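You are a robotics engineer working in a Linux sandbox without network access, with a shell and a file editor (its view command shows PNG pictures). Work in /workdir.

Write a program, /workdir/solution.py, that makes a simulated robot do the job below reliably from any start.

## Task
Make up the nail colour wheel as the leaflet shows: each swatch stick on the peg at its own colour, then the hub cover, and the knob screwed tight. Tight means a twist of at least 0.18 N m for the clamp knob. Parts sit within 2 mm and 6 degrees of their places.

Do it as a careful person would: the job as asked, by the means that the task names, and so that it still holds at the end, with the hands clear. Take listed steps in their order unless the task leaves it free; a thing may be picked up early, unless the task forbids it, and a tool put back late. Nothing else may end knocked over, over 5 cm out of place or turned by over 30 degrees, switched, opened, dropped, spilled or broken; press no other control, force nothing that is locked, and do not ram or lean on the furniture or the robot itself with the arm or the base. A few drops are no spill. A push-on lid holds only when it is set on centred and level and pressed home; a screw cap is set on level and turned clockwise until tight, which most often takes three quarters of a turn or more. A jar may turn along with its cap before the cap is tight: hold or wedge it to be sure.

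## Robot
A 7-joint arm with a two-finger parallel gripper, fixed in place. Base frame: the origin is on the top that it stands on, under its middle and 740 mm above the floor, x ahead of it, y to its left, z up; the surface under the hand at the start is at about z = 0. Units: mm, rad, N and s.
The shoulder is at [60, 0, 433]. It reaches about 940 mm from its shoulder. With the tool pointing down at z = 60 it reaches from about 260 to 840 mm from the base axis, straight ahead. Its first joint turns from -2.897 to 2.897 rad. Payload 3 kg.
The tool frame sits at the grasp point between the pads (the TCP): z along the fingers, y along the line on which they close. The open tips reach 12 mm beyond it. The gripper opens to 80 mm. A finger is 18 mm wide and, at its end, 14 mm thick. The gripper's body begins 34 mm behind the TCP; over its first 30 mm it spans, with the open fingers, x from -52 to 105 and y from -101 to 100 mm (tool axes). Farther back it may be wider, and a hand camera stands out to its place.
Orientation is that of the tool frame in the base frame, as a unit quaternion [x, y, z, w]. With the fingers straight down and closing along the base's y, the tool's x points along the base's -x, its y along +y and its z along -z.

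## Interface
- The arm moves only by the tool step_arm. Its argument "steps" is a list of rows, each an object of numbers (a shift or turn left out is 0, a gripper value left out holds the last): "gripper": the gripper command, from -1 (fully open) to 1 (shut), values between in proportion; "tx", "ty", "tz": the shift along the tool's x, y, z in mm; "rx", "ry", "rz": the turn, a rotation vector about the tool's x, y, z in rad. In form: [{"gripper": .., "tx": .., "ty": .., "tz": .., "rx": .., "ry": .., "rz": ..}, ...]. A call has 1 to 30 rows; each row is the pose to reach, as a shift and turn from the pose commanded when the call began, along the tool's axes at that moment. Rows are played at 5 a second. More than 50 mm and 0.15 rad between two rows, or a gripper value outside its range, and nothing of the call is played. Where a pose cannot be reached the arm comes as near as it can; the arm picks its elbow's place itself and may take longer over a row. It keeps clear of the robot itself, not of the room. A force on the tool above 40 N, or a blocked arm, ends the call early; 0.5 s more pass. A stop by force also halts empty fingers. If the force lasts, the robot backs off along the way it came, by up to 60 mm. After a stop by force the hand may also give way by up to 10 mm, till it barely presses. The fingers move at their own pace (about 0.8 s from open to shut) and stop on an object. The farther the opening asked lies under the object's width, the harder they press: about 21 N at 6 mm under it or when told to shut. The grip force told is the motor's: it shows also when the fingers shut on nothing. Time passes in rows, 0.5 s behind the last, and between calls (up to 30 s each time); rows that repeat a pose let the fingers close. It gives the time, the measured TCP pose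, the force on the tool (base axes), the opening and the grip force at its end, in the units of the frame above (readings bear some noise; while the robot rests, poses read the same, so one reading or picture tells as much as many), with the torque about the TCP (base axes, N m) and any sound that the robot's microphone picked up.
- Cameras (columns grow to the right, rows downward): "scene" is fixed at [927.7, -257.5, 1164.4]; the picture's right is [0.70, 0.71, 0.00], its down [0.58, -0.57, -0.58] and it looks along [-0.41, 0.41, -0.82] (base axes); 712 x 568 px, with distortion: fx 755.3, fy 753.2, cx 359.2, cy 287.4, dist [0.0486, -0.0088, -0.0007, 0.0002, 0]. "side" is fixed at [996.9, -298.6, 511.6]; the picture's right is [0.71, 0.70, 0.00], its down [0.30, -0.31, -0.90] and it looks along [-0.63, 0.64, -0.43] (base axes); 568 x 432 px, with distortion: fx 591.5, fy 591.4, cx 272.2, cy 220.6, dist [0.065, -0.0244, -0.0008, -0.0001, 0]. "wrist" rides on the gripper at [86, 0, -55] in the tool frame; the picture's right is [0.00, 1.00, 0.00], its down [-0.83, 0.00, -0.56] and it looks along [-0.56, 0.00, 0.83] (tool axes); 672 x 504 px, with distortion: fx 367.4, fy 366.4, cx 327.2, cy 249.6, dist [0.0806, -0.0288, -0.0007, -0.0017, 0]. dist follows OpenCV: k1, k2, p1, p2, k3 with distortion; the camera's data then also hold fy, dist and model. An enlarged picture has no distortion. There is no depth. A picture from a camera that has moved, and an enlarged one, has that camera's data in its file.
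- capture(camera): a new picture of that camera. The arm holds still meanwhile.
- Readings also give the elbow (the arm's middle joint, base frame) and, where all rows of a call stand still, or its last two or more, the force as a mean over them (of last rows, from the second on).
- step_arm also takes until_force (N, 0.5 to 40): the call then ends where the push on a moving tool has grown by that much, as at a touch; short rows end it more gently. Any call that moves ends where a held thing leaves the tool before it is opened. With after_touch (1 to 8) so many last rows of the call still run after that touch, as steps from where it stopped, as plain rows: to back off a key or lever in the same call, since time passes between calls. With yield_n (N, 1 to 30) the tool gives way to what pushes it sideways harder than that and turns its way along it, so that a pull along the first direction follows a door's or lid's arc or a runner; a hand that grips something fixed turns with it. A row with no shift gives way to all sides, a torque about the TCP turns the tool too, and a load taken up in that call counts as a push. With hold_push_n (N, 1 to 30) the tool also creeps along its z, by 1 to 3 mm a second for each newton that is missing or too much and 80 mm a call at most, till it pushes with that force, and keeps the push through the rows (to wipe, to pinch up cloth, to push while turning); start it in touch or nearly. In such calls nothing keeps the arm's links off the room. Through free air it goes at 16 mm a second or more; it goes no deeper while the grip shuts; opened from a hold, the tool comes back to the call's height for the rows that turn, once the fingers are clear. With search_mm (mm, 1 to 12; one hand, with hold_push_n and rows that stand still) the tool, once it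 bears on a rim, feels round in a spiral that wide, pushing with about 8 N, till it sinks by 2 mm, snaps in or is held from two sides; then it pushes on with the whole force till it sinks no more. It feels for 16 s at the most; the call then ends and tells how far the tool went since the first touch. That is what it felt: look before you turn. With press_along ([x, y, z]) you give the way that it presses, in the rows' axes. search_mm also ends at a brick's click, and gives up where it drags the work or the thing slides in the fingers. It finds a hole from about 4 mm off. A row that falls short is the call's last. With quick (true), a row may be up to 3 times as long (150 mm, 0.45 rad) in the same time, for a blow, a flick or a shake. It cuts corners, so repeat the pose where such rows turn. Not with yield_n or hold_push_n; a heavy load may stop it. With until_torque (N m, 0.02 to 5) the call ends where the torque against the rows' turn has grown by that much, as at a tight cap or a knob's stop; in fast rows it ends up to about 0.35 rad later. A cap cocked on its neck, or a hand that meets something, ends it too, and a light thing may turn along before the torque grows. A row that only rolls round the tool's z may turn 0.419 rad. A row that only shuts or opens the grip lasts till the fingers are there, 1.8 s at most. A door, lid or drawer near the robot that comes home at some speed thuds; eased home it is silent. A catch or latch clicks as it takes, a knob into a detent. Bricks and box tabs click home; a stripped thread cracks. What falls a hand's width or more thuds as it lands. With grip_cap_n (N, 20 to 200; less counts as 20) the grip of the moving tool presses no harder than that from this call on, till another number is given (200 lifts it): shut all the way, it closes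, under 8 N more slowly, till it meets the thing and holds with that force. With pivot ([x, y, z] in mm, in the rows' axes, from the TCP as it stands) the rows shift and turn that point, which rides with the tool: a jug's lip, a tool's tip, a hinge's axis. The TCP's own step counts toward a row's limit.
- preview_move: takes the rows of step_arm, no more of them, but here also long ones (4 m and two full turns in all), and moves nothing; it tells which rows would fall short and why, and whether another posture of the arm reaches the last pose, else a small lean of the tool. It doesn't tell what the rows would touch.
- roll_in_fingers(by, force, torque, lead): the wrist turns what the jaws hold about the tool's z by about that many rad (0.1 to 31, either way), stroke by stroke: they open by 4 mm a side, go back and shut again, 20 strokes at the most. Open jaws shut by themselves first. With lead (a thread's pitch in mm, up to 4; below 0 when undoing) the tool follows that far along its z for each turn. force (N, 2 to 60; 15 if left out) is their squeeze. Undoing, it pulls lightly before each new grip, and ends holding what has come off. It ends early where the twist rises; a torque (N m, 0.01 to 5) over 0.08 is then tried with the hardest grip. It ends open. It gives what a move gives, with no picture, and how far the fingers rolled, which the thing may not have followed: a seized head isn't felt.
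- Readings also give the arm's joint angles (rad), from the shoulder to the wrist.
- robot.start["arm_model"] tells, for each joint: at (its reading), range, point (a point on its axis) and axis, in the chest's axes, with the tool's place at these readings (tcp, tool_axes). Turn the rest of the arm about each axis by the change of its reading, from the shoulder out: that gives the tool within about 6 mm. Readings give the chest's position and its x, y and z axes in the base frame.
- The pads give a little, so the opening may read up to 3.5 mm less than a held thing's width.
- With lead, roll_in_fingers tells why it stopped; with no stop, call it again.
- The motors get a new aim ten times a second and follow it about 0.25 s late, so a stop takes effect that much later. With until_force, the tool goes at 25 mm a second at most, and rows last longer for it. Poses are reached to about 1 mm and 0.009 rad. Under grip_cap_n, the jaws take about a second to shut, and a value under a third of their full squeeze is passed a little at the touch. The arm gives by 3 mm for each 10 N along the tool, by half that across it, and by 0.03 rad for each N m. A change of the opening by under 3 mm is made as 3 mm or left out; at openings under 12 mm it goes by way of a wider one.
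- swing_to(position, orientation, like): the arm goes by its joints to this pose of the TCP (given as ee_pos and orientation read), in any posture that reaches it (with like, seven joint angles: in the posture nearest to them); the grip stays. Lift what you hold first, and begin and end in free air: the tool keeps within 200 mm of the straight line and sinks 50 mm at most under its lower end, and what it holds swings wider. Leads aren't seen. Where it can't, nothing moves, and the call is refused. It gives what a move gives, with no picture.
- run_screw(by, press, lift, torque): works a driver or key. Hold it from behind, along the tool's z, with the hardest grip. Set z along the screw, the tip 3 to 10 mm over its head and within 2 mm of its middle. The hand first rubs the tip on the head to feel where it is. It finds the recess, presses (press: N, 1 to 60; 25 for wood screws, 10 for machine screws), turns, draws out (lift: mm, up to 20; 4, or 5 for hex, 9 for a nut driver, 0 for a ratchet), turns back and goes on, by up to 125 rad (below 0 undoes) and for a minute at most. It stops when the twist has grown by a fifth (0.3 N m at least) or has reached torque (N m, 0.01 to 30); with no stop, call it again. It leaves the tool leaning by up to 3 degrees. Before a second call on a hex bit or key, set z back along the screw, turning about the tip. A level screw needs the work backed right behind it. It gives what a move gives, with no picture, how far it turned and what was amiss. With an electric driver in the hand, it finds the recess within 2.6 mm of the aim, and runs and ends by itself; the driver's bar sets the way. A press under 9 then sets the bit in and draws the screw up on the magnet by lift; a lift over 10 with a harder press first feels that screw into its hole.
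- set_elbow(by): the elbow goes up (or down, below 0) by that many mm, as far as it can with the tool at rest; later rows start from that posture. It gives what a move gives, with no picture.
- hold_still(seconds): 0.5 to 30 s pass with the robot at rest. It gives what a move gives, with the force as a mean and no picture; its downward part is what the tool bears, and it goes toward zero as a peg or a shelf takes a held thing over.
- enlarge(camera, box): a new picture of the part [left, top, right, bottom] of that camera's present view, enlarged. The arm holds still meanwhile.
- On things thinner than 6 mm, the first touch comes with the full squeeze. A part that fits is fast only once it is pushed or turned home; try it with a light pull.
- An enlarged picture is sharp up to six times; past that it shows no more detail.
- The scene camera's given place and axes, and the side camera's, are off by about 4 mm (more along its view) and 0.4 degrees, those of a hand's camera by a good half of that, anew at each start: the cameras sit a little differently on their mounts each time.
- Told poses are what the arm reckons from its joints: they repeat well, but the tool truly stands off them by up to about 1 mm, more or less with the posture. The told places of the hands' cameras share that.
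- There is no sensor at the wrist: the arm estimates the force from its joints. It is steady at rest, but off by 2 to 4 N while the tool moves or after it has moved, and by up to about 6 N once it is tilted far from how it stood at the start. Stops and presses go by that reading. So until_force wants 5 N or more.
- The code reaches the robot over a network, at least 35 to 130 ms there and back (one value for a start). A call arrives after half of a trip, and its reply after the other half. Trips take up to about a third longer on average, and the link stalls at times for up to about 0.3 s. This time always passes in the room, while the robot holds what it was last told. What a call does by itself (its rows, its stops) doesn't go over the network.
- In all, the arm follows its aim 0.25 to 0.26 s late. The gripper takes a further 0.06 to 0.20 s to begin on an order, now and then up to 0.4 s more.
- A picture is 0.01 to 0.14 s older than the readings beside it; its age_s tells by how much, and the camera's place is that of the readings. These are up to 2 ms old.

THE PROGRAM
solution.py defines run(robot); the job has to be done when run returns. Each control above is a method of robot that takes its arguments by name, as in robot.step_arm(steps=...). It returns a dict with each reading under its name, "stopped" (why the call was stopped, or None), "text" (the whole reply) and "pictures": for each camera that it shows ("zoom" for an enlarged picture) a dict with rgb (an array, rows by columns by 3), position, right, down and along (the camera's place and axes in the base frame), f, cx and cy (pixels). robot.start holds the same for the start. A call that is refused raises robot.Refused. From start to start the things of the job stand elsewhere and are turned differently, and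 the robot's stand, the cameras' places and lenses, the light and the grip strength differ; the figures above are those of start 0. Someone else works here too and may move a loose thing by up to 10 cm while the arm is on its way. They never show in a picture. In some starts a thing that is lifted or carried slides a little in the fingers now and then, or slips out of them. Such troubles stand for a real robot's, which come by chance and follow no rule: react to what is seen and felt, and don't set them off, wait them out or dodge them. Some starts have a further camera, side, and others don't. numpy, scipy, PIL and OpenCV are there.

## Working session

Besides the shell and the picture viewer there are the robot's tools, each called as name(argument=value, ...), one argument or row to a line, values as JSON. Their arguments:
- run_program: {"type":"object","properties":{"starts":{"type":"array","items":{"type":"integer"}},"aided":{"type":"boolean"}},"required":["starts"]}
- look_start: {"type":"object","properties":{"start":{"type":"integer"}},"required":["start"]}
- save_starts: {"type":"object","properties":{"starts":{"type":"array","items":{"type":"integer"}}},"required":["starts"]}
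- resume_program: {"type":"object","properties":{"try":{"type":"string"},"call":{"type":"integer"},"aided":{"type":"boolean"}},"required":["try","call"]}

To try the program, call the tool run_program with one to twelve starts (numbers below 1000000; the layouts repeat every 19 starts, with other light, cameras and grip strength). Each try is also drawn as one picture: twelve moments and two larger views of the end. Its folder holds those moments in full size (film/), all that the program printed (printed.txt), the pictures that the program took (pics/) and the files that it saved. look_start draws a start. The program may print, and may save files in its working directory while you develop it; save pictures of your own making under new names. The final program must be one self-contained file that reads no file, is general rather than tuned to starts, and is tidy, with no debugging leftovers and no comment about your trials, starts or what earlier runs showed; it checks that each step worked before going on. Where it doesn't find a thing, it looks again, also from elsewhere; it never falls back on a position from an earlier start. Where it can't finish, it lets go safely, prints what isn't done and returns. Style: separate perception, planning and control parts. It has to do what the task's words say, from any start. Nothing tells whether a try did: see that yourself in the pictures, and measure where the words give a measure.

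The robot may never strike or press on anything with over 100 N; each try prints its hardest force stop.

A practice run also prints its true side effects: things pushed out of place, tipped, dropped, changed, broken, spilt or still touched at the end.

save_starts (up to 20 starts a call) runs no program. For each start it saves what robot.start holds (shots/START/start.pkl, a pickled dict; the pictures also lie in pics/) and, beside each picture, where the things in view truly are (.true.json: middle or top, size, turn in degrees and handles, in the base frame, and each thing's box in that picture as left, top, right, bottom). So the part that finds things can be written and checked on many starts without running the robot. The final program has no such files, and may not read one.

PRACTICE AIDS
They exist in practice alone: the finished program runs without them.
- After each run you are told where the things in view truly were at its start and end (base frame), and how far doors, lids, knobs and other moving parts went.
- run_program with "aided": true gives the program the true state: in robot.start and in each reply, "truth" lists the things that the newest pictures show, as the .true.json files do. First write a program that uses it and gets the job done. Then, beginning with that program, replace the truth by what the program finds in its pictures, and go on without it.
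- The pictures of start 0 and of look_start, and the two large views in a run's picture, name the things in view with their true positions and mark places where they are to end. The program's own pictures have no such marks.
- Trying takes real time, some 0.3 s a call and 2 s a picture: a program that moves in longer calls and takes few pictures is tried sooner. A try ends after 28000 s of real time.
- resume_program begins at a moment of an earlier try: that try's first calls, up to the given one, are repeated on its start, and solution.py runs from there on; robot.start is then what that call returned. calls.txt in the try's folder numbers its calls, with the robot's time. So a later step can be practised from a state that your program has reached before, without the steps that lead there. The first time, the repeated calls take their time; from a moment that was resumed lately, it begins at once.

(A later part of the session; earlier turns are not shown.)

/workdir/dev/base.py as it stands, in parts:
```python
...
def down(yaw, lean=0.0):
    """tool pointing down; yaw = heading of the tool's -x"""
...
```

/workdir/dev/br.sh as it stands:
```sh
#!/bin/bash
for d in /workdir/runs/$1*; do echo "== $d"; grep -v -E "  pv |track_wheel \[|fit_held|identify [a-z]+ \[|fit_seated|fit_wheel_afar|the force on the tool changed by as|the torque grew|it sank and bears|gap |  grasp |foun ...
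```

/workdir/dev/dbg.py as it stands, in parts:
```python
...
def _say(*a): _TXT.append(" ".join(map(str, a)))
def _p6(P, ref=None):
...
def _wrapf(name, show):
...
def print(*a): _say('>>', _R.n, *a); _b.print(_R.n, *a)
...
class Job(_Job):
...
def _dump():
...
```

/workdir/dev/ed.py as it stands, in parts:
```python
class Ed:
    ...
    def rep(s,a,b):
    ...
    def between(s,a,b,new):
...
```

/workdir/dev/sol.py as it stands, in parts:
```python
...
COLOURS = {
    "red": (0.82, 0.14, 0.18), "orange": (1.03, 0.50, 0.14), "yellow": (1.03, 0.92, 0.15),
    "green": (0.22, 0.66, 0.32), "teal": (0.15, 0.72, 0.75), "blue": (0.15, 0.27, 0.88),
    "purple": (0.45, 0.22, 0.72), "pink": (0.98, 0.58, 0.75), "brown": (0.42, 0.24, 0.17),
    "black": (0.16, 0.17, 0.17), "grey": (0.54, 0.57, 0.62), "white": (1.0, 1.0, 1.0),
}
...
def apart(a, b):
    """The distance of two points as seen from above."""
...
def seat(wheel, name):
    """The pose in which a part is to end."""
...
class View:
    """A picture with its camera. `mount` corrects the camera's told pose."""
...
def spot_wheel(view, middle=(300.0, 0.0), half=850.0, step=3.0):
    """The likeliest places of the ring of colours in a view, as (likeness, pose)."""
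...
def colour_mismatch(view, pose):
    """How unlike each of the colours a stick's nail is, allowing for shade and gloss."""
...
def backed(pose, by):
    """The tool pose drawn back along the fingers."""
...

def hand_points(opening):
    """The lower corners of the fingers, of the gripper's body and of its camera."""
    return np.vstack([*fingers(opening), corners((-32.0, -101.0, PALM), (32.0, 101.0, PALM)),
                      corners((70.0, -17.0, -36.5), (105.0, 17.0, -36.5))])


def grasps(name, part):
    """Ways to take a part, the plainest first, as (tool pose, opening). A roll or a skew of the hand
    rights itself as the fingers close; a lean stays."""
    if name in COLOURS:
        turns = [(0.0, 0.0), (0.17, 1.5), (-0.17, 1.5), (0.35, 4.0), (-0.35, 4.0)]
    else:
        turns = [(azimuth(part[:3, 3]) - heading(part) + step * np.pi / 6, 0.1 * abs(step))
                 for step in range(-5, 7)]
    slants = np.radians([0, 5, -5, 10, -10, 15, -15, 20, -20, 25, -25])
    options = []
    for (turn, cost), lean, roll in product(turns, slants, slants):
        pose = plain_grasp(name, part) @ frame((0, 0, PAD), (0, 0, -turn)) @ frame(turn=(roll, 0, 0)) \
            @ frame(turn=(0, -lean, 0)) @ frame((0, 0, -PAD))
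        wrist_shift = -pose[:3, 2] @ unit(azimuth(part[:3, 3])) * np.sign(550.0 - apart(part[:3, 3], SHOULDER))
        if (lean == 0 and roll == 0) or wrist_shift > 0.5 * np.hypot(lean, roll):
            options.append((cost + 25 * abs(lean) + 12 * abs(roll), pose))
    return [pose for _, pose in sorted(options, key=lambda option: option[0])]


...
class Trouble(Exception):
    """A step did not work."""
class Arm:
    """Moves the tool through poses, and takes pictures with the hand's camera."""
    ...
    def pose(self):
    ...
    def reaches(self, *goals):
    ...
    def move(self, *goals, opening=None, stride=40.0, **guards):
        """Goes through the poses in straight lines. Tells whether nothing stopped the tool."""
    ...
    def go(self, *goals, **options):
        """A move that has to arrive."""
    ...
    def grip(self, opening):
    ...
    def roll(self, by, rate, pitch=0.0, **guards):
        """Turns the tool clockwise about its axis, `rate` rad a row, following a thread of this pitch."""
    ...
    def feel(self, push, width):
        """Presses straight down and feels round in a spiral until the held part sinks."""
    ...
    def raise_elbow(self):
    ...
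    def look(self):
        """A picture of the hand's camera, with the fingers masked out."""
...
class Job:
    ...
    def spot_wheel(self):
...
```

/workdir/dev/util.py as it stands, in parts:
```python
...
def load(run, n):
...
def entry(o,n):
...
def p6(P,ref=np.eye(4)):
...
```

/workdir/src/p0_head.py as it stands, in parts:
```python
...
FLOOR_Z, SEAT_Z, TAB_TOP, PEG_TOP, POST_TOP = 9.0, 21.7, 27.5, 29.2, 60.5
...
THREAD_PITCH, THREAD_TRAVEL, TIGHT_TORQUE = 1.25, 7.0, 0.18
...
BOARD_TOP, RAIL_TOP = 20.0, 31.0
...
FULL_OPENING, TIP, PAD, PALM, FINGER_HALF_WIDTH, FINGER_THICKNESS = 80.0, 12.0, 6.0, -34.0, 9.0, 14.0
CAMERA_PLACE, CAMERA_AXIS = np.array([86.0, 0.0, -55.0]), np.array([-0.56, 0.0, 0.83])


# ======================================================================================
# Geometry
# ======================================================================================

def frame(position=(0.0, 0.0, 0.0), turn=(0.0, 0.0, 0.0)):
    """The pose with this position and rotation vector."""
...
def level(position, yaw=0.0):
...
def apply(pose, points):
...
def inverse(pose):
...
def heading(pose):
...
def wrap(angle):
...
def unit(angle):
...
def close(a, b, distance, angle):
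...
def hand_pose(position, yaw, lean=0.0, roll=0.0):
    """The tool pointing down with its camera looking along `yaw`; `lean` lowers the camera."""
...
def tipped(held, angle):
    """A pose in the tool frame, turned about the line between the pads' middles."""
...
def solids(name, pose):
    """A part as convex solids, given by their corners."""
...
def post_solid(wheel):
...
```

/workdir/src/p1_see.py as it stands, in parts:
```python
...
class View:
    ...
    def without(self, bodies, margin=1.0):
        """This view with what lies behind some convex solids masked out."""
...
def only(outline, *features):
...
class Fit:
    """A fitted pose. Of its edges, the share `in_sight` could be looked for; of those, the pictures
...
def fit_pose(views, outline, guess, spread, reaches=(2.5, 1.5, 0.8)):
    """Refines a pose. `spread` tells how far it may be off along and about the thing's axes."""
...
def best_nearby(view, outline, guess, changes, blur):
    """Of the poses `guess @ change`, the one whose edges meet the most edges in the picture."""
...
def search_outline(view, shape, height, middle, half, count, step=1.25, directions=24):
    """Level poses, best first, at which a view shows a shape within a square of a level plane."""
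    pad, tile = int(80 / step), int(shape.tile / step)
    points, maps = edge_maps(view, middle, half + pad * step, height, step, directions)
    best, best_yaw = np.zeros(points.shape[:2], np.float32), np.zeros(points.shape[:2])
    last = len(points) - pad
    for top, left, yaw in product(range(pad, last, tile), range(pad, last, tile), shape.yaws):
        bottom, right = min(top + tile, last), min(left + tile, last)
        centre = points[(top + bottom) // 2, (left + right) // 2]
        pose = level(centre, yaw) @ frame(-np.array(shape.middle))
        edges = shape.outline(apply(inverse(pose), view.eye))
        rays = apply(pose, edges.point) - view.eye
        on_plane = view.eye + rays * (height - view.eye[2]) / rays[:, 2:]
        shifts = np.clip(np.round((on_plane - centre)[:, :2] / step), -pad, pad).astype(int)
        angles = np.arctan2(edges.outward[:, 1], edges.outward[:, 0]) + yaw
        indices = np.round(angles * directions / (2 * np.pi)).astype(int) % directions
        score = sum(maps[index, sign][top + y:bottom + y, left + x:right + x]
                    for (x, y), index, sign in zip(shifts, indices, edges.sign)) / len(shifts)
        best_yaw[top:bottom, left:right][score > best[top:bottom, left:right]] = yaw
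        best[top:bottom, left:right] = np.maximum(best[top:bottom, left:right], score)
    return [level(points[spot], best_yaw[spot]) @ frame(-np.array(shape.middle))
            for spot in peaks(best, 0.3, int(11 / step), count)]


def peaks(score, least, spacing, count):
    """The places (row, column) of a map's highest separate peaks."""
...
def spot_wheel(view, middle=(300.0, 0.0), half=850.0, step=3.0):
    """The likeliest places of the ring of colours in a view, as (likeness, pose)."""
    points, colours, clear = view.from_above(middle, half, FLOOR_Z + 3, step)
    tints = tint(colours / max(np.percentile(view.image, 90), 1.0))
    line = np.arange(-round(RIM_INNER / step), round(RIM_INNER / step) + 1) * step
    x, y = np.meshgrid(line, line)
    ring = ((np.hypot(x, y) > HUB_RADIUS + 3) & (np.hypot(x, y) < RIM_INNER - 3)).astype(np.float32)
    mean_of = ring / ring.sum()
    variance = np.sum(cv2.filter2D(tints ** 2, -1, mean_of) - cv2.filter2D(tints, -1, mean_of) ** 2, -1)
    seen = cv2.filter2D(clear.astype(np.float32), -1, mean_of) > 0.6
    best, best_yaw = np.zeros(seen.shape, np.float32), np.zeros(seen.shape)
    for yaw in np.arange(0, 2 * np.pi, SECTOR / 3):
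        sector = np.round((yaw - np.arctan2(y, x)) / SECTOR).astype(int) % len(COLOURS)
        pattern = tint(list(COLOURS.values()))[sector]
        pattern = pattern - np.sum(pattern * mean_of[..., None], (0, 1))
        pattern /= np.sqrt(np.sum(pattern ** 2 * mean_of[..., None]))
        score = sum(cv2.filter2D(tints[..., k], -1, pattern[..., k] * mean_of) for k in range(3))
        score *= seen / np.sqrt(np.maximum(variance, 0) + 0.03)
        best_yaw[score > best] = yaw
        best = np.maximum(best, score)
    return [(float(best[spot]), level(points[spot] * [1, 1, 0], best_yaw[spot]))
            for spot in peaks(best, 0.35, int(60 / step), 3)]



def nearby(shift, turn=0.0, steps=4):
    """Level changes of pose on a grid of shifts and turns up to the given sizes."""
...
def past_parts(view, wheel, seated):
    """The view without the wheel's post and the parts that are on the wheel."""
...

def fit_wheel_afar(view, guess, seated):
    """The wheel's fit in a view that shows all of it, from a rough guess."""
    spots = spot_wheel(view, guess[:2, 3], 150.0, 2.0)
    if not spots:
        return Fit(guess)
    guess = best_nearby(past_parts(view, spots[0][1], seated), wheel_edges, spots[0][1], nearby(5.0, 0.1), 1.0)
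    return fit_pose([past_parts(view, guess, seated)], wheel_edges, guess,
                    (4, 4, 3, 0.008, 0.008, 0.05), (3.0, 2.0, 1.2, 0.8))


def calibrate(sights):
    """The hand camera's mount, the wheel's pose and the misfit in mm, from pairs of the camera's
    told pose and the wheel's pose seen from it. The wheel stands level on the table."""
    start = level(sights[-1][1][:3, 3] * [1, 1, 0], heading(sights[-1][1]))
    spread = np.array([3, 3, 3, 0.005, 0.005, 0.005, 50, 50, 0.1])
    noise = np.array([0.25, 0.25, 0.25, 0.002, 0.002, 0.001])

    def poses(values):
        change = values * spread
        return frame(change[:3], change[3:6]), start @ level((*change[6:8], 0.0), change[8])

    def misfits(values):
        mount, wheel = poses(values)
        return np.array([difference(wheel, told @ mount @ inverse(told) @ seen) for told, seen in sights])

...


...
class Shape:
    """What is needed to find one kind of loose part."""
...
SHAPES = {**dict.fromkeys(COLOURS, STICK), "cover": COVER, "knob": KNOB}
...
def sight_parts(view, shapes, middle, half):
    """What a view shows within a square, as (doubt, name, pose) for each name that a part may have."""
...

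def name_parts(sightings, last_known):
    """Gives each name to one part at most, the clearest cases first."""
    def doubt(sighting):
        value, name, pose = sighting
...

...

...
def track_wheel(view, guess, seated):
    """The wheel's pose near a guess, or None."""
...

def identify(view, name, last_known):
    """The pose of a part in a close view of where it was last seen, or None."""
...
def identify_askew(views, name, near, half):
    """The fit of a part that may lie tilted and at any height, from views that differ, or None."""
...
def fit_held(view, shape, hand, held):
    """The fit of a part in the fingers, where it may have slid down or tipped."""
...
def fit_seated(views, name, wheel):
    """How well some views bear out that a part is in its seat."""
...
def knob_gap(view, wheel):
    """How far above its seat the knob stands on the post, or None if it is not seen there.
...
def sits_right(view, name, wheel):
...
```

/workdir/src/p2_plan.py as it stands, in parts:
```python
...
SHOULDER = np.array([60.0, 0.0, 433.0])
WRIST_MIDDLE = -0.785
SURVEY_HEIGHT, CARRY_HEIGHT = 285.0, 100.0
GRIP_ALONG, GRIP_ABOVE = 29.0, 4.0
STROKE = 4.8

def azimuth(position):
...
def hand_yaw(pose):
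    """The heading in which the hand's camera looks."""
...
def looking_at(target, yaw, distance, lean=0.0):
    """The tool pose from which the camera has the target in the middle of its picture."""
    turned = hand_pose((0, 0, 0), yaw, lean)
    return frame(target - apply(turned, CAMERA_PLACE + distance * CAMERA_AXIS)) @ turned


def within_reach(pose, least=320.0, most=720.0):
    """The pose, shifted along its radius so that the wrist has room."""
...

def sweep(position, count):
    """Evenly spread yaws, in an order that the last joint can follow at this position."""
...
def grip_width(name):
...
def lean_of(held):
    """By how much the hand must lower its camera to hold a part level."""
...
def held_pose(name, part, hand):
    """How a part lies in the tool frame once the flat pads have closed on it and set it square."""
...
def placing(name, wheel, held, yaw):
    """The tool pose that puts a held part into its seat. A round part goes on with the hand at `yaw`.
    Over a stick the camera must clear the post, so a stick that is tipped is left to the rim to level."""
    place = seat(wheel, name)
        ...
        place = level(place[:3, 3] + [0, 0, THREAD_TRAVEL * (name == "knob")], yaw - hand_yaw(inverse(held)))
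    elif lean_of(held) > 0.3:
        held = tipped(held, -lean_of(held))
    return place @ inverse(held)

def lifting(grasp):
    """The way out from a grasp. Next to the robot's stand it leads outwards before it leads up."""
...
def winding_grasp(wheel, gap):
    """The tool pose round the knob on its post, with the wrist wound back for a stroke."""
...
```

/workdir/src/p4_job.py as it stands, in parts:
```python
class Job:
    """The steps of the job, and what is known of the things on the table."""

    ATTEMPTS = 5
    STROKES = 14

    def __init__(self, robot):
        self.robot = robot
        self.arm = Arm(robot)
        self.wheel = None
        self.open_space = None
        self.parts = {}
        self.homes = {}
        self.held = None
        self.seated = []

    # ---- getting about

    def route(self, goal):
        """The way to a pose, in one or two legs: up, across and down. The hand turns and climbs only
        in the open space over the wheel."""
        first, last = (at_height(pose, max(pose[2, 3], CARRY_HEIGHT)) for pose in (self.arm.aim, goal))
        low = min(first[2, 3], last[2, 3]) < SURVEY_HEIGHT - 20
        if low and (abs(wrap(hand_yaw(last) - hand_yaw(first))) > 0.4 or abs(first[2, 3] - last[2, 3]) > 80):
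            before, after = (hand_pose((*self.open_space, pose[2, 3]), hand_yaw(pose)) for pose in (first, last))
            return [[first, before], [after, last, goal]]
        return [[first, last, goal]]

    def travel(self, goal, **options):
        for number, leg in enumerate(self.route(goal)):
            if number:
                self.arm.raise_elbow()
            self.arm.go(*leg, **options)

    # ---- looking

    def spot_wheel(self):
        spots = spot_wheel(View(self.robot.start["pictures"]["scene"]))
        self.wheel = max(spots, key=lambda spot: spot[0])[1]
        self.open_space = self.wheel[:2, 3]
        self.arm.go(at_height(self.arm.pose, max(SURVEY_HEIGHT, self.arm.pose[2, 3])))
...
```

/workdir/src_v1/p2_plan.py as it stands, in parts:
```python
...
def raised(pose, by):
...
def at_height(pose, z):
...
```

```bash
cd /workdir/dev && python3 - <<'EOF'
from ed import Ed
with Ed('p0_head.py') as e:
    e.rep('''np.array([-0.56, 0.0, 0.83])
''','''np.array([-0.56, 0.0, 0.83])
HAND_UNDERSIDE = np.array([*product((-32.0, 32.0), np.linspace(-101.0, 101.0, 9), [PALM]),
                           *product((70.0, 87.0, 105.0), (-20.0, 20.0), [PALM])])

# The plate that the arm is bolted to, in the base frame.
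PLATE_LOW, PLATE_HIGH = np.array([-195.0, -130.0, 0.0]), np.array([150.0, 218.0, 100.0])
''')
with Ed('p2_plan.py') as e:
    e.between("def hand_points(","def grasps(",'''def has_room(pose, floor):
    """Whether the gripper's body and its camera stay above a height and clear of the arm's plate."""
    points = apply(pose, HAND_UNDERSIDE)
    return points[:, 2].min() > floor and not np.any(np.all((points > PLATE_LOW - 6) & (points < PLATE_HIGH + 6), 1))


''')
    e.rep('''        if (lean == 0 and roll == 0) or wrist_shift > 0.5 * np.hypot(lean, roll):
''','''        if wrist_shift >= 0.5 * np.hypot(lean, roll) - 1e-3 and has_room(backed(pose, -2.0), RAIL_TOP + 9.0):
''')
    e.rep('''    """Ways to take a part, the plainest first, as (tool pose, opening). A roll or a skew of the hand
    rights itself as the fingers close; a lean stays."""''','''    """Tool poses that take a part, the plainest first. A roll or a skew of the hand rights itself
    as the fingers close; a lean stays."""''')
with Ed('p1_see.py') as e:
    e.rep('''def identify(view, name''','''def find_wheel(view, guess, seated):
    """The wheel's pose, or None, where it may have been shifted and turned a good way from a guess."""
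    rims = search_outline(view, Shape(only(wheel_edges, "hub", "rim"), 0.0, middle=(0.0, 0.0, SEAT_Z)),
                          SEAT_Z, guess[:2, 3], 130.0, 2)
    for place, turn in product([*rims, guess], sorted(np.arange(-6, 7) * 0.12, key=abs)):
        wheel = track_wheel(view, level(place[:3, 3], heading(guess) + turn), seated)
        if wheel is not None:
            return wheel
    return None


def identify(view, name''')
    e.rep("pad, tile = int(80 / step)","pad, tile = int(90 / step)")
EOF
./mk.sh; cat > t_fw.py <<'EOF'
import pickle,glob,sys,time
from util import *
import sol
from sol import *
rng=np.random.default_rng(0)
for r,ns in (('020_start2',(565,569)),('019_start5',(55,)),('020_start3',None),('020_start8',None)):
    o=pickle.load(open(f'../runs/{r}/out.pkl','rb'))
    if ns is None: ns=[l['n'] for l in o['log'] if l['held'] is not None][::7]
    for n in ns:
        v,H,l=entry(o,n); b=[t for t in l['truth'] if 'base' in t['name']][0]
        T=level((*b['centre'][:2],0),np.radians(b['yaw']+90))
        g=level((*rng.uniform(-70,70,2),0))@T@level((0,0,0),rng.uniform(-.5,.5))
        if l['held'] is not None: v=v.without(solids([k for k in SHAPES if k not in l['seated']][0],H@l['held']))
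        t=time.time(); w=find_wheel(v,g,l['seated'])
        print(r,n,len(l['seated']),H[2,3].round(),None if w is None else p6(w,T),round(time.time()-t,1))
EOF
python3 t_fw.py
```

```text
020_start2 565 14 63.0 [-0.81  0.86  0.58] [ 0.    0.   -0.48] 1.1
020_start2 569 14 193.0 [-0.64  1.16  0.39] [ 0.    0.   -0.28] 0.9
019_start5 55 0 194.0 [ 0.65  0.07 -0.84] [0.   0.   0.49] 0.2
020_start3 50 0 100.0 [0.91 0.42 0.17] [ 0.    0.   -0.47] 1.1
020_start3 128 3 52.0 [ 1.15  0.51 -0.2 ] [ 0.    0.   -0.43] 0.4
020_start3 228 7 100.0 [1.21 0.19 0.09] [0.   0.   0.08] 0.2
020_start3 303 10 52.0 None 1.6
020_start8 50 0 100.0 [-0.5   0.92  0.04] [0.   0.   0.09] 0.3
020_start8 129 3 52.0 [-0.17  0.52  0.01] [0.   0.   0.07] 1.1
020_start8 226 7 100.0 [-0.65  0.24 -0.07] [0.   0.   0.14] 0.4
020_start8 304 10 52.0 None 1.7
```

```bash
cd /workdir/dev && cat > t_wheel.py <<'EOF'
import pickle,json,glob,numpy as np
from sol import *
from util import *
for s in range(19):
    st=pickle.load(open(f'../shots/{s}/start.pkl','rb')); T=None
    for f in glob.glob(f'../shots/{s}/pics/*.true.json'):
        d=json.load(open(f)); d=d if isinstance(d,list) else d.get('things',d)
        T=next((t['centre'] for t in d if 'base' in t['name']),T)
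    print(s,st['ee_pos'],{c:[(round(a,2),int(apart(p[:3,3],T))) for a,p in spot_wheel(View(P))] for c,P in st['pictures'].items()})
EOF
python3 t_wheel.py; cat > t_col.py <<'EOF'
import pickle,glob
from sol import *
from util import *
import collections
R=collections.defaultdict(list)
for d in sorted(glob.glob('../runs/019*')+glob.glob('../runs/020*')):
    o=pickle.load(open(d+'/out.pkl','rb'))
    for l in o['log']:
        left=[k for k in SHAPES if k not in l['seated']]
        if not left or left[0] not in COLOURS or not l['parts']: continue
        name=left[0]; v,H,_=entry(o,l['n'])
        if l['held'] is not None: kind,P='held',H@l['held']
        elif name not in l['parts']: continue
        elif apart(l['parts'][name][:3,3],l['wheel'][:3,3])<40: kind,P='seated',seat(l['wheel'],name)
        else: kind,P='rail',o['homes'][name]
        m=colour_mismatch(v,P)
        if not m: R[kind].append((9,d[-8:],name,'none')); continue
        other=min((k for k in m if k!=name),key=m.get)
        R[kind].append((round(float(m[name]-m[other]),2),d[-8:],name,other,round(float(m[name]),2)))
for k,v in R.items(): print(k,len(v),sorted(v)[::-1][:9])
EOF
python3 t_col.py
```

```text
0 [83.0, 393.8, 243.6] {'scene': [(0.84, 11), (0.43, 323), (0.42, 123)], 'wrist': [(0.67, 4), (0.42, 111), (0.41, 374)], 'side': [(0.69, 11), (0.46, 236), (0.44, 271)]}
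1 [508.9, 192.7, 337.6] {'scene': [(0.78, 0), (0.45, 351), (0.44, 418)], 'wrist': [(0.43, 434), (0.42, 912), (0.42, 360)], 'side': [(0.65, 10), (0.45, 438), (0.42, 369)]}
2 [116.9, 388.1, 303.6] {'scene': [(0.81, 14), (0.46, 301), (0.45, 339)], 'wrist': [(0.78, 3), (0.42, 386), (0.41, 336)], 'side': [(0.5, 3), (0.4, 118), (0.4, 332)]}
3 [395.3, 256.9, 272.3] {'scene': [(0.84, 20), (0.44, 347), (0.43, 264)], 'wrist': [(0.89, 1), (0.44, 390), (0.42, 334)], 'side': [(0.76, 7), (0.44, 305), (0.42, 288)]}
4 [515.6, 24.9, 336.1] {'scene': [(0.82, 5), (0.46, 403), (0.44, 413)], 'wrist': [(0.46, 298), (0.45, 413), (0.45, 389)], 'side': [(0.64, 3), (0.45, 350), (0.42, 397)]}
5 [384.9, 247.7, 247.5] {'scene': [(0.74, 2), (0.43, 349), (0.42, 266)], 'wrist': [(0.39, 451), (0.38, 473), (0.38, 439)], 'side': [(0.89, 5), (0.43, 356), (0.4, 118)]}
6 [483.5, -40.3, 307.5] {'scene': [(0.83, 13), (0.45, 360), (0.42, 399)], 'wrist': [(0.43, 457), (0.4, 398), (0.36, 329)], 'side': [(0.62, 5), (0.42, 283), (0.42, 111)]}
7 [516.8, 5.3, 328.9] {'scene': [(0.85, 10), (0.44, 351), (0.44, 846)], 'wrist': [(0.44, 324), (0.44, 377), (0.4, 400)], 'side': [(0.41, 393), (0.41, 15), (0.4, 361)]}
8 [481.8, -57.2, 259.8] {'scene': [(0.81, 12), (0.44, 271), (0.42, 349)], 'wrist': [(0.44, 343), (0.38, 409), (0.38, 439)], 'side': [(0.71, 2), (0.45, 412), (0.43, 384)]}
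9 [393.9, 283.4, 283.7] {'scene': [(0.82, 13), (0.44, 95), (0.43, 339)], 'wrist': [], 'side': [(0.89, 3), (0.44, 83), (0.41, 340)]}
10 [481.0, -64.6, 282.1] {'scene': [(0.84, 10), (0.44, 342), (0.43, 408)], 'wrist': [(0.43, 390), (0.42, 383), (0.39, 288)], 'side': [(0.68, 3), (0.43, 301), (0.41, 284)]}
11 [202.9, 436.2, 317.8] {'scene': [(0.86, 3), (0.43, 346), (0.43, 111)], 'wrist': [(0.82, 5), (0.42, 397), (0.41, 367)], 'side': [(0.59, 3), (0.41, 256), (0.37, 396)]}
12 [531.5, 170.1, 291.8] {'scene': [(0.9, 5), (0.46, 369), (0.44, 439)], 'wrist': [(0.43, 400), (0.43, 325), (0.42, 385)], 'side': [(0.7, 7), (0.44, 415), (0.43, 316)]}
13 [463.7, 313.6, 349.2] {'scene': [(0.78, 8), (0.44, 228), (0.44, 311)], 'wrist': [(0.89, 2), (0.44, 356), (0.43, 323)], 'side': [(0.58, 5), (0.45, 309), (0.42, 296)]}
14 [500.1, 251.0, 243.4] {'scene': [(0.76, 5), (0.43, 381), (0.43, 315)], 'wrist': [(0.43, 406), (0.43, 3), (0.4, 363)], 'side': [(0.61, 3), (0.43, 293), (0.4, 428)]}
15 [509.9, 15.6, 271.4] {'scene': [(0.86, 1), (0.49, 846), (0.45, 376)], 'wrist': [(0.41, 391), (0.38, 450)], 'side': [(0.57, 3), (0.43, 440), (0.43, 400)]}
16 [478.3, 80.6, 284.8] {'scene': [(0.8, 5), (0.45, 254), (0.45, 337)], 'wrist': [(0.84, 2), (0.38, 368), (0.37, 346)], 'side': [(0.68, 4), (0.45, 347), (0.42, 286)]}
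17 [261.8, 440.4, 297.8] {'scene': [(0.77, 5), (0.44, 274), (0.44, 252)], 'wrist': [(0.82, 10), (0.59, 466), (0.42, 381)], 'side': [(0.63, 8), (0.42, 297), (0.41, 396)]}
18 [627.4, 240.2, 241.5] {'scene': [(0.75, 5), (0.52, 304), (0.45, 354)], 'wrist': [(0.48, 330), (0.45, 409), (0.43, 306)], 'side': [(0.53, 5), (0.43, 387), (0.41, 425)]}
rail 96 [(0.02, '0_start2', 'green', 'black', 0.22), (-0.06, '0_start7', 'grey', 'black', 0.04), (-0.07, '_start18', 'black', 'grey', 0.05), (-0.08, '9_start9', 'grey', 'white', 0.02), (-0.08, '9_start9', 'black', 'grey', 0.03), (-0.08, '0_start3', 'white', 'grey', 0.03), (-0.09, '_start18', 'white', 'grey', 0.03), (-0.09, '9_start9', 'white', 'grey', 0.03), (-0.09, '0_start8', 'black', 'grey', 0.04)]
held 194 [(0.51, '9_start5', 'teal', 'white', 0.72), (0.28, '0_start7', 'red', 'pink', 0.4), (0.27, '0_start7', 'orange', 'pink', 0.61), (0.21, '0_start7', 'red', 'pink', 0.32), (0.2, '0_start7', 'orange', 'pink', 0.52), (0.19, '0_start3', 'brown', 'pink', 0.36), (0.17, '_start18', 'green', 'white', 0.36), (0.14, '0_start3', 'black', 'grey', 0.17), (0.14, '0_start3', 'black', 'grey', 0.16)]
seated 96 [(-0.04, '0_start2', 'white', 'grey', 0.06), (-0.07, '9_start5', 'white', 'grey', 0.03), (-0.07, '0_start2', 'grey', 'black', 0.02), (-0.08, '_start18', 'white', 'grey', 0.02), (-0.08, '9_start9', 'brown', 'black', 0.02), (-0.08, '9_start5', 'brown', 'black', 0.02), (-0.08, '0_start2', 'brown', 'black', 0.02), (-0.09, '_start18', 'grey', 'black', 0.02), (-0.09, '9_start5', 'black', 'grey', 0.03)]
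```

```bash
cd /workdir/dev && python3 - <<'EOF'
from ed import Ed
with Ed('p1_see.py') as e:
    e.between("def fit_wheel_afar(","def calibrate(",'''def fit_empty_wheel(view, guess):
    """The wheel's fit in a view that shows all of it, from a rough guess."""
    spots = spot_wheel(view, guess[:2, 3], 150.0, 2.0)
    if not spots:
        return Fit(guess)
    guess = best_nearby(past_parts(view, spots[0][1], []), wheel_edges, spots[0][1], nearby(5.0, 0.1), 1.0)
    return fit_pose([past_parts(view, guess, [])], wheel_edges, guess,
                    (4, 4, 3, 0.008, 0.008, 0.05), (3.0, 2.0, 1.2, 0.8))


''')
    e.rep('''            for spot in peaks(best, 0.35, int(60 / step), 3)]


''','''            for spot in peaks(best, 0.55, int(60 / step), 3)]

''')
    e.rep('''def name_parts(sightings''','''def in_a_seat(pose, wheel, seated):
    return any(close(at_height(pose, 0.0), at_height(seat(wheel, name), 0.0), 10.0, 0.15) for name in seated)


def name_parts(sightings''')
with Ed('p2_plan.py') as e:
    e.rep("def within_reach(pose, least=320.0, most=720.0):","def within_reach(pose, least=330.0, most=720.0):")
    e.rep('''def sweep(position''','''def lookouts(position):
    """High poses from which the hand's camera sees the table all round."""
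    yaws = np.clip(azimuth(position) + 0.7 * np.array([0, 1, 2, 1, 0, -1, -2, -3]), -1.6, 2.0)
    return [hand_pose(SHOULDER * [1, 1, 0] + 420.0 * unit(yaw) + [0, 0, 380.0], yaw, -0.3) for yaw in yaws]


def sweep(position''')
    e.rep('''    """The tool pose from which the camera has the target in the middle of its picture."""
    turned = hand_pose((0, 0, 0), yaw, lean)
    return frame(target - apply(turned, CAMERA_PLACE + distance * CAMERA_AXIS)) @ turned
''','''    """The tool pose from which the camera has the target in the middle of its picture."""
    turned = hand_pose((0, 0, 0), yaw, lean)
    return frame(target - apply(turned, CAMERA_PLACE + distance * CAMERA_AXIS)) @ turned
''')
    e.rep('''Over a stick the camera must clear the post, so a stick that is tipped is left to the rim to level."""''','''"""'''.strip())
    e.rep('''A round part goes on with the hand at `yaw`.
    """''','''A round part goes on with the hand at `yaw`."""''')
    e.rep('''    elif lean_of(held) > 0.3:
        held = tipped(held, -lean_of(held))
''','')
open('/workdir/src/p4_job.py','w').write('''class Job:
    """The steps of the job, and what is known of the things on the table."""

    ATTEMPTS = 7
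    STROKES = 16

    def __init__(self, robot):
        self.robot = robot
        self.arm = Arm(robot)
        self.wheel = None
        self.open_space = None
        self.surveys = 0
        self.parts = {}
        self.homes = {}
        self.held = None
        self.seated = []
        self.tight = False

    # ---- getting about

    def route(self, goal):
        """The way to a pose, in one or two legs: up, across and down. The hand turns and climbs only
        in the open space over the wheel."""
        first, last = (at_height(pose, max(pose[2, 3], CARRY_HEIGHT)) for pose in (self.arm.aim, goal))
        low = min(first[2, 3], last[2, 3]) < SURVEY_HEIGHT - 20
        if low and (abs(wrap(hand_yaw(last) - hand_yaw(first))) > 0.4 or abs(first[2, 3] - last[2, 3]) > 80):
            before, after = (hand_pose((*self.open_space, pose[2, 3]), hand_yaw(pose)) for pose in (first, last))
            return [[first, before], [after, last, goal]]
        return [[first, last, goal]]

    def travel(self, goal, **options):
        for number, leg in enumerate(self.route(goal)):
            if number:
                self.arm.raise_elbow()
            self.arm.go(*leg, **options)

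    # ---- looking

    def locate_wheel(self):
        """Spots the wheel with any camera, and makes sure of it from a safe height."""
        pictures = self.robot.start["pictures"]
        self.arm.go(at_height(self.arm.pose, max(SURVEY_HEIGHT, self.arm.pose[2, 3])))
        for lookout in lookouts(self.arm.pose[:3, 3]):
            spots = [spot for picture in pictures.values() for spot in spot_wheel(View(picture))]
            for _, place in sorted(spots, key=lambda spot: -spot[0])[:2]:
                self.arm.move(within_reach(looking_at(place[:3, 3], hand_yaw(self.arm.aim), 450.0, -0.3)))
                for likeness, wheel in spot_wheel(self.arm.look(), place[:2, 3], 150.0, 2.0):
                    if likeness > 0.68:
                        self.wheel, self.open_space = wheel, within_reach(wheel)[:2, 3]
                        return
            self.arm.move(lookout)
            pictures = {camera: self.robot.capture(camera=camera)["pictures"][camera] for camera in pictures}
        raise Trouble("the wheel was not found")

    def calibrate(self):
        """Looks at the wheel from four sides, to learn its pose and how the hand's camera sits."""
        sights = []
        for yaw in np.tile(sweep(self.wheel[:3, 3], 4), 3):
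            self.travel(looking_at(self.wheel[:3, 3] + 10 * unit(yaw) + [0, 0, 15], yaw, 190.0))
            view = self.arm.look()
            fit = fit_empty_wheel(view, self.wheel)
            if fit.rating > 0.65:
                self.wheel = fit.pose
                sights = sights[-3:] + [(view.told, fit.pose)]
                mount, wheel, misfit = calibrate(sights)
                if len(sights) == 4 and misfit < 0.8:
                    self.arm.mount, self.wheel = mount, wheel
                    return
        raise Trouble("the wheel was not seen well enough to measure it")

    def survey(self):
        """Looks all round for the parts that are not yet on the wheel, each time from other places."""
        names = [name for name in SHAPES if name not in self.seated]
        centre, sightings = np.r_[self.open_space, 0.0], []
        turn, outward = ((0.0, 30.0), (0.4, 130.0), (-0.4, -70.0))[self.surveys % 3]
        self.surveys += 1
        for yaw in sweep(centre, 6)[::-1] + turn:
            self.travel(within_reach(hand_pose(centre + [0, 0, SURVEY_HEIGHT] + outward * unit(yaw), yaw, 0.08)))
            view = self.arm.look()
            sightings += sight_parts(view, {SHAPES[name] for name in names}, view.eye + 220 * unit(yaw), 270.0)
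        self.parts.update(name_parts([(doubt, name, pose) for doubt, name, pose in sightings
                                      if name in names and not in_a_seat(pose, self.wheel, self.seated)], self.parts))

    def see_wheel(self, view):
        """Measures the wheel anew. If it is not in this view, it is sought from farther off."""
        wheel = track_wheel(view, self.wheel, self.seated)
        if wheel is not None:
            self.wheel = wheel
            return
        for yaw, distance in zip(hand_yaw(self.arm.aim) + np.array([0.0, 2.1, 4.2]), (260.0, 300.0, 230.0)):
            self.travel(within_reach(looking_at(self.wheel[:3, 3], yaw, distance)))
            wheel = find_wheel(self.arm.look(), self.wheel, self.seated)
            if wheel is not None:
                self.wheel = wheel
                break
        raise Trouble("the wheel was not seen where it had been")

    def see_held(self, name):
        """Measures the part in the fingers and the wheel in one picture."""
        view = self.arm.look()
        fit = fit_held(view.without([post_solid(self.wheel)]), SHAPES[name], self.arm.pose, self.held)
        if fit.quality < 0.6:
            raise Trouble("it was not made out in the fingers")
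        self.held = inverse(self.arm.pose) @ fit.pose
        self.see_wheel(view.without(solids(name, fit.pose)))

    def inspect(self):
        """Looks at the wheel from two sides, and strikes off the parts that are not in their seats."""
        views = []
        for yaw in sweep(self.wheel[:3, 3], 2):
            self.travel(looking_at(self.wheel[:3, 3] + [0, 0, 20], yaw, 200.0), opening=FULL_OPENING)
            views.append(self.arm.look())
            self.see_wheel(views[-1])
        for name in [name for name in self.seated if name in COLOURS]:
            fit_seated([view.without([post_solid(self.wheel)]) for view in views], name, self.wheel)

    # ---- taking

    def choose_grasp(self, name):
        for grasp in grasps(name, self.parts[name]):
            if self.arm.reaches(*sum(self.route(backed(grasp, 60.0)), []), backed(grasp, -2.0)):
                return grasp
        raise Trouble("it is out of reach")

    def take(self, name):
        if name not in self.parts:
            self.survey()
            if name not in self.parts:
                raise Trouble("it was not found")
        opening = grip_width(name) + 14.0
        self.travel(hand_pose((*self.open_space, CARRY_HEIGHT), hand_yaw(grasps(name, self.parts[name])[0])))
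        self.arm.raise_elbow()
        self.travel(backed(self.choose_grasp(name), 60.0), opening=opening)
        views = [self.arm.look()]
        part = None if name in self.homes else identify(views[0], name, self.parts)
        if part is None:
            self.arm.go(next(pose for pose in (self.arm.aim @ frame((0, side, -20.0)) for side in (45.0, -45.0, 0.0))
                             if self.arm.reaches(pose)))
            views = [view.without([post_solid(self.wheel)]) for view in (*views, self.arm.look())]
            fit = identify_askew(views, name, apply(self.parts[name], SHAPES[name].middle), 70.0)
            part = fit and fit.pose
        if part is None:
            del self.parts[name]
            raise Trouble("it was not where it had been")
        self.parts[name] = part
        self.homes.setdefault(name, part)
        grasp = self.choose_grasp(name)
        self.arm.go(backed(grasp, 50.0), backed(grasp, 18.0))
        self.arm.move(grasp, stride=4.0, until_force=8.0)
        if not close(grasp, self.arm.pose, 5.5, 0.05):
            raise Trouble("the fingers met something beside it")
        self.arm.grip(0.0)
        if abs(self.arm.opening + 1.0 - grip_width(name)) > 2.5:
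            self.arm.grip(opening)
            raise Trouble("the fingers did not close on it")
        self.held = held_pose(name, part, self.arm.pose)
        clear, away = lifting(self.arm.aim)
        self.arm.go(clear, stride=10.0)
        self.arm.go(away)

    # ---- putting on

    def lower(self, name):
        """Lowers the held part into its seat, feeling round for the peg or post if it catches."""
        def shortfall():
            return self.arm.pose[2, 3] - goal[2, 3]

        goal = placing(name, self.wheel, self.held, hand_yaw(self.arm.aim))
        self.arm.go(raised(goal, {"cover": 38.0, "knob": 12.0}.get(name, 10.0)))
        self.arm.move(raised(goal, 0.3), stride=4.0 if name == "cover" else 2.0, until_force=6.0)
        if shortfall() > 1.5:
            self.arm.feel(6.0, 3.0)
        if shortfall() > (5.0 if name == "knob" else 1.5):
            self.arm.go(raised(self.arm.aim, 12.0), stride=6.0)
            raise Trouble("it did not go down into its seat")

    def release(self, name):
        self.arm.grip(grip_width(name) + 5.0)
        self.parts[name], self.held = self.arm.pose @ self.held, None
        self.arm.go(raised(self.arm.aim, 14.0), stride=7.0)
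        self.arm.go(at_height(self.arm.aim, CARRY_HEIGHT))

    def put_on(self, name):
        yaw = azimuth(self.wheel[:3, 3])
        self.travel(at_height(placing(name, self.wheel, self.held, yaw), CARRY_HEIGHT + 20 * (name not in COLOURS)))
        self.see_held(name)
        self.travel(raised(placing(name, self.wheel, self.held, yaw), 45.0 if name == "cover" else 22.0))
        self.see_held(name)
        self.lower(name)
        self.release(name)
        view = self.arm.look()
        self.see_wheel(view.without(solids(name, self.parts[name])))
        if not sits_right(view, name, self.wheel):
            raise Trouble("it does not sit right")
        self.seated.append(name)

    def assemble(self, name):
        for attempt in range(self.ATTEMPTS):
            try:
                if self.held is None:
                    self.take(name)
                self.put_on(name)
                return
            except Trouble as trouble:
                print(f"{name}: {trouble}")
                if self.held is not None and self.arm.opening < grip_width(name) - 5.0:
                    self.parts[name], self.held = self.arm.pose @ self.held, None
        raise Trouble(f"{name} could not be put on")

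    # ---- tightening

    def see_knob(self):
        """Measures the wheel, and tells how far the knob still stands above its seat."""
        view = self.arm.look()
        self.see_wheel(view.without(solids("knob", self.parts["knob"])))
        gap = knob_gap(view, self.wheel)
        if gap is None:
            raise Trouble("the knob was not made out on its post")
        self.parts["knob"] = raised(seat(self.wheel, "knob"), gap)
        return gap

    def stroke(self):
        """Turns the knob by one stroke of the wrist and lets go. Once the knob resists, the hand goes on
        slowly and bears down, so that the wheel cannot turn along. Tells the twist that was felt."""
        self.arm.grip(0.0)
        if abs(self.arm.opening + 1.0 - grip_width("knob")) > 2.5:
            raise Trouble("the fingers did not close on the knob")
        self.arm.roll(STROKE - 0.8, 0.3, THREAD_PITCH, until_torque=0.3)
        if self.arm.reading["stopped"]:
            self.arm.roll(0.8, 0.06, hold_push_n=8.0, until_torque=MOST_TORQUE)
        loaded, limited = self.arm.torque, self.arm.reading["stopped"]
        j7 = self.arm.reading["joint angles"][6]
        self.arm.grip(grip_width("knob") + 14.0)
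        print(f"   held {loaded - self.arm.torque:.2f} spring {(self.arm.reading['joint angles'][6] - j7) / 0.03:.2f} {bool(limited)}")
        return MOST_TORQUE if limited else loaded - self.arm.torque

    def tighten(self):
        self.travel(at_height(winding_grasp(self.wheel, 0.0), CARRY_HEIGHT), opening=grip_width("knob") + 14.0)
        gap, firm = self.see_knob(), 0
        for _ in range(self.STROKES):
            self.arm.go(winding_grasp(self.wheel, gap))
            torque = self.stroke()
            self.arm.roll(self.arm.twist + WRIST_MIDDLE - STROKE / 2, 0.4)
            gap = self.see_knob()
            firm += gap < 0.5 and torque > TIGHT_TORQUE
            if firm == 2:
                self.tight = True
                return
        raise Trouble("the knob did not get tight")

''')
with Ed('p2_plan.py') as e:
    e.rep("STROKE = 4.8","STROKE, MOST_TORQUE = 5.0, 0.5")
EOF
sed -i "s/fit_wheel_afar/fit_empty_wheel/" dbg.py br.sh
cat >> dbg.py <<'EOF'
_wrapf('knob_gap', lambda r, *a: r and round(r, 2))
_wrapf('find_wheel', lambda r, v, g, s: None if r is None else _p6(r, g))
_wrapf('spot_wheel', lambda r, *a: [round(x[0], 2) for x in r])
EOF
cat > x_all.py <<'EOF'

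def print(*a):
    _say('>>', _R.n, *a)
    if not str(a[0]).startswith('   '): _b.print(_R.n, *a)
def run(robot):
    job = Job(robot)
    try:
        job.locate_wheel(); job.calibrate(); job.survey()
        if len(job.parts) < 14: print('not found', [n for n in SHAPES if n not in job.parts])
        for name in SHAPES:
            if name == 'cover': _say('INSPECT'); job.inspect()
            job.assemble(name)
        job.tighten()
        _say('INSPECT'); job.inspect()
        print('done')
    except Trouble as t:
        print('FAILED', t)
    finally:
        _dump()
EOF
cd ..; dev/mk.sh dev/x_all.py
```

```text
(no output)
```

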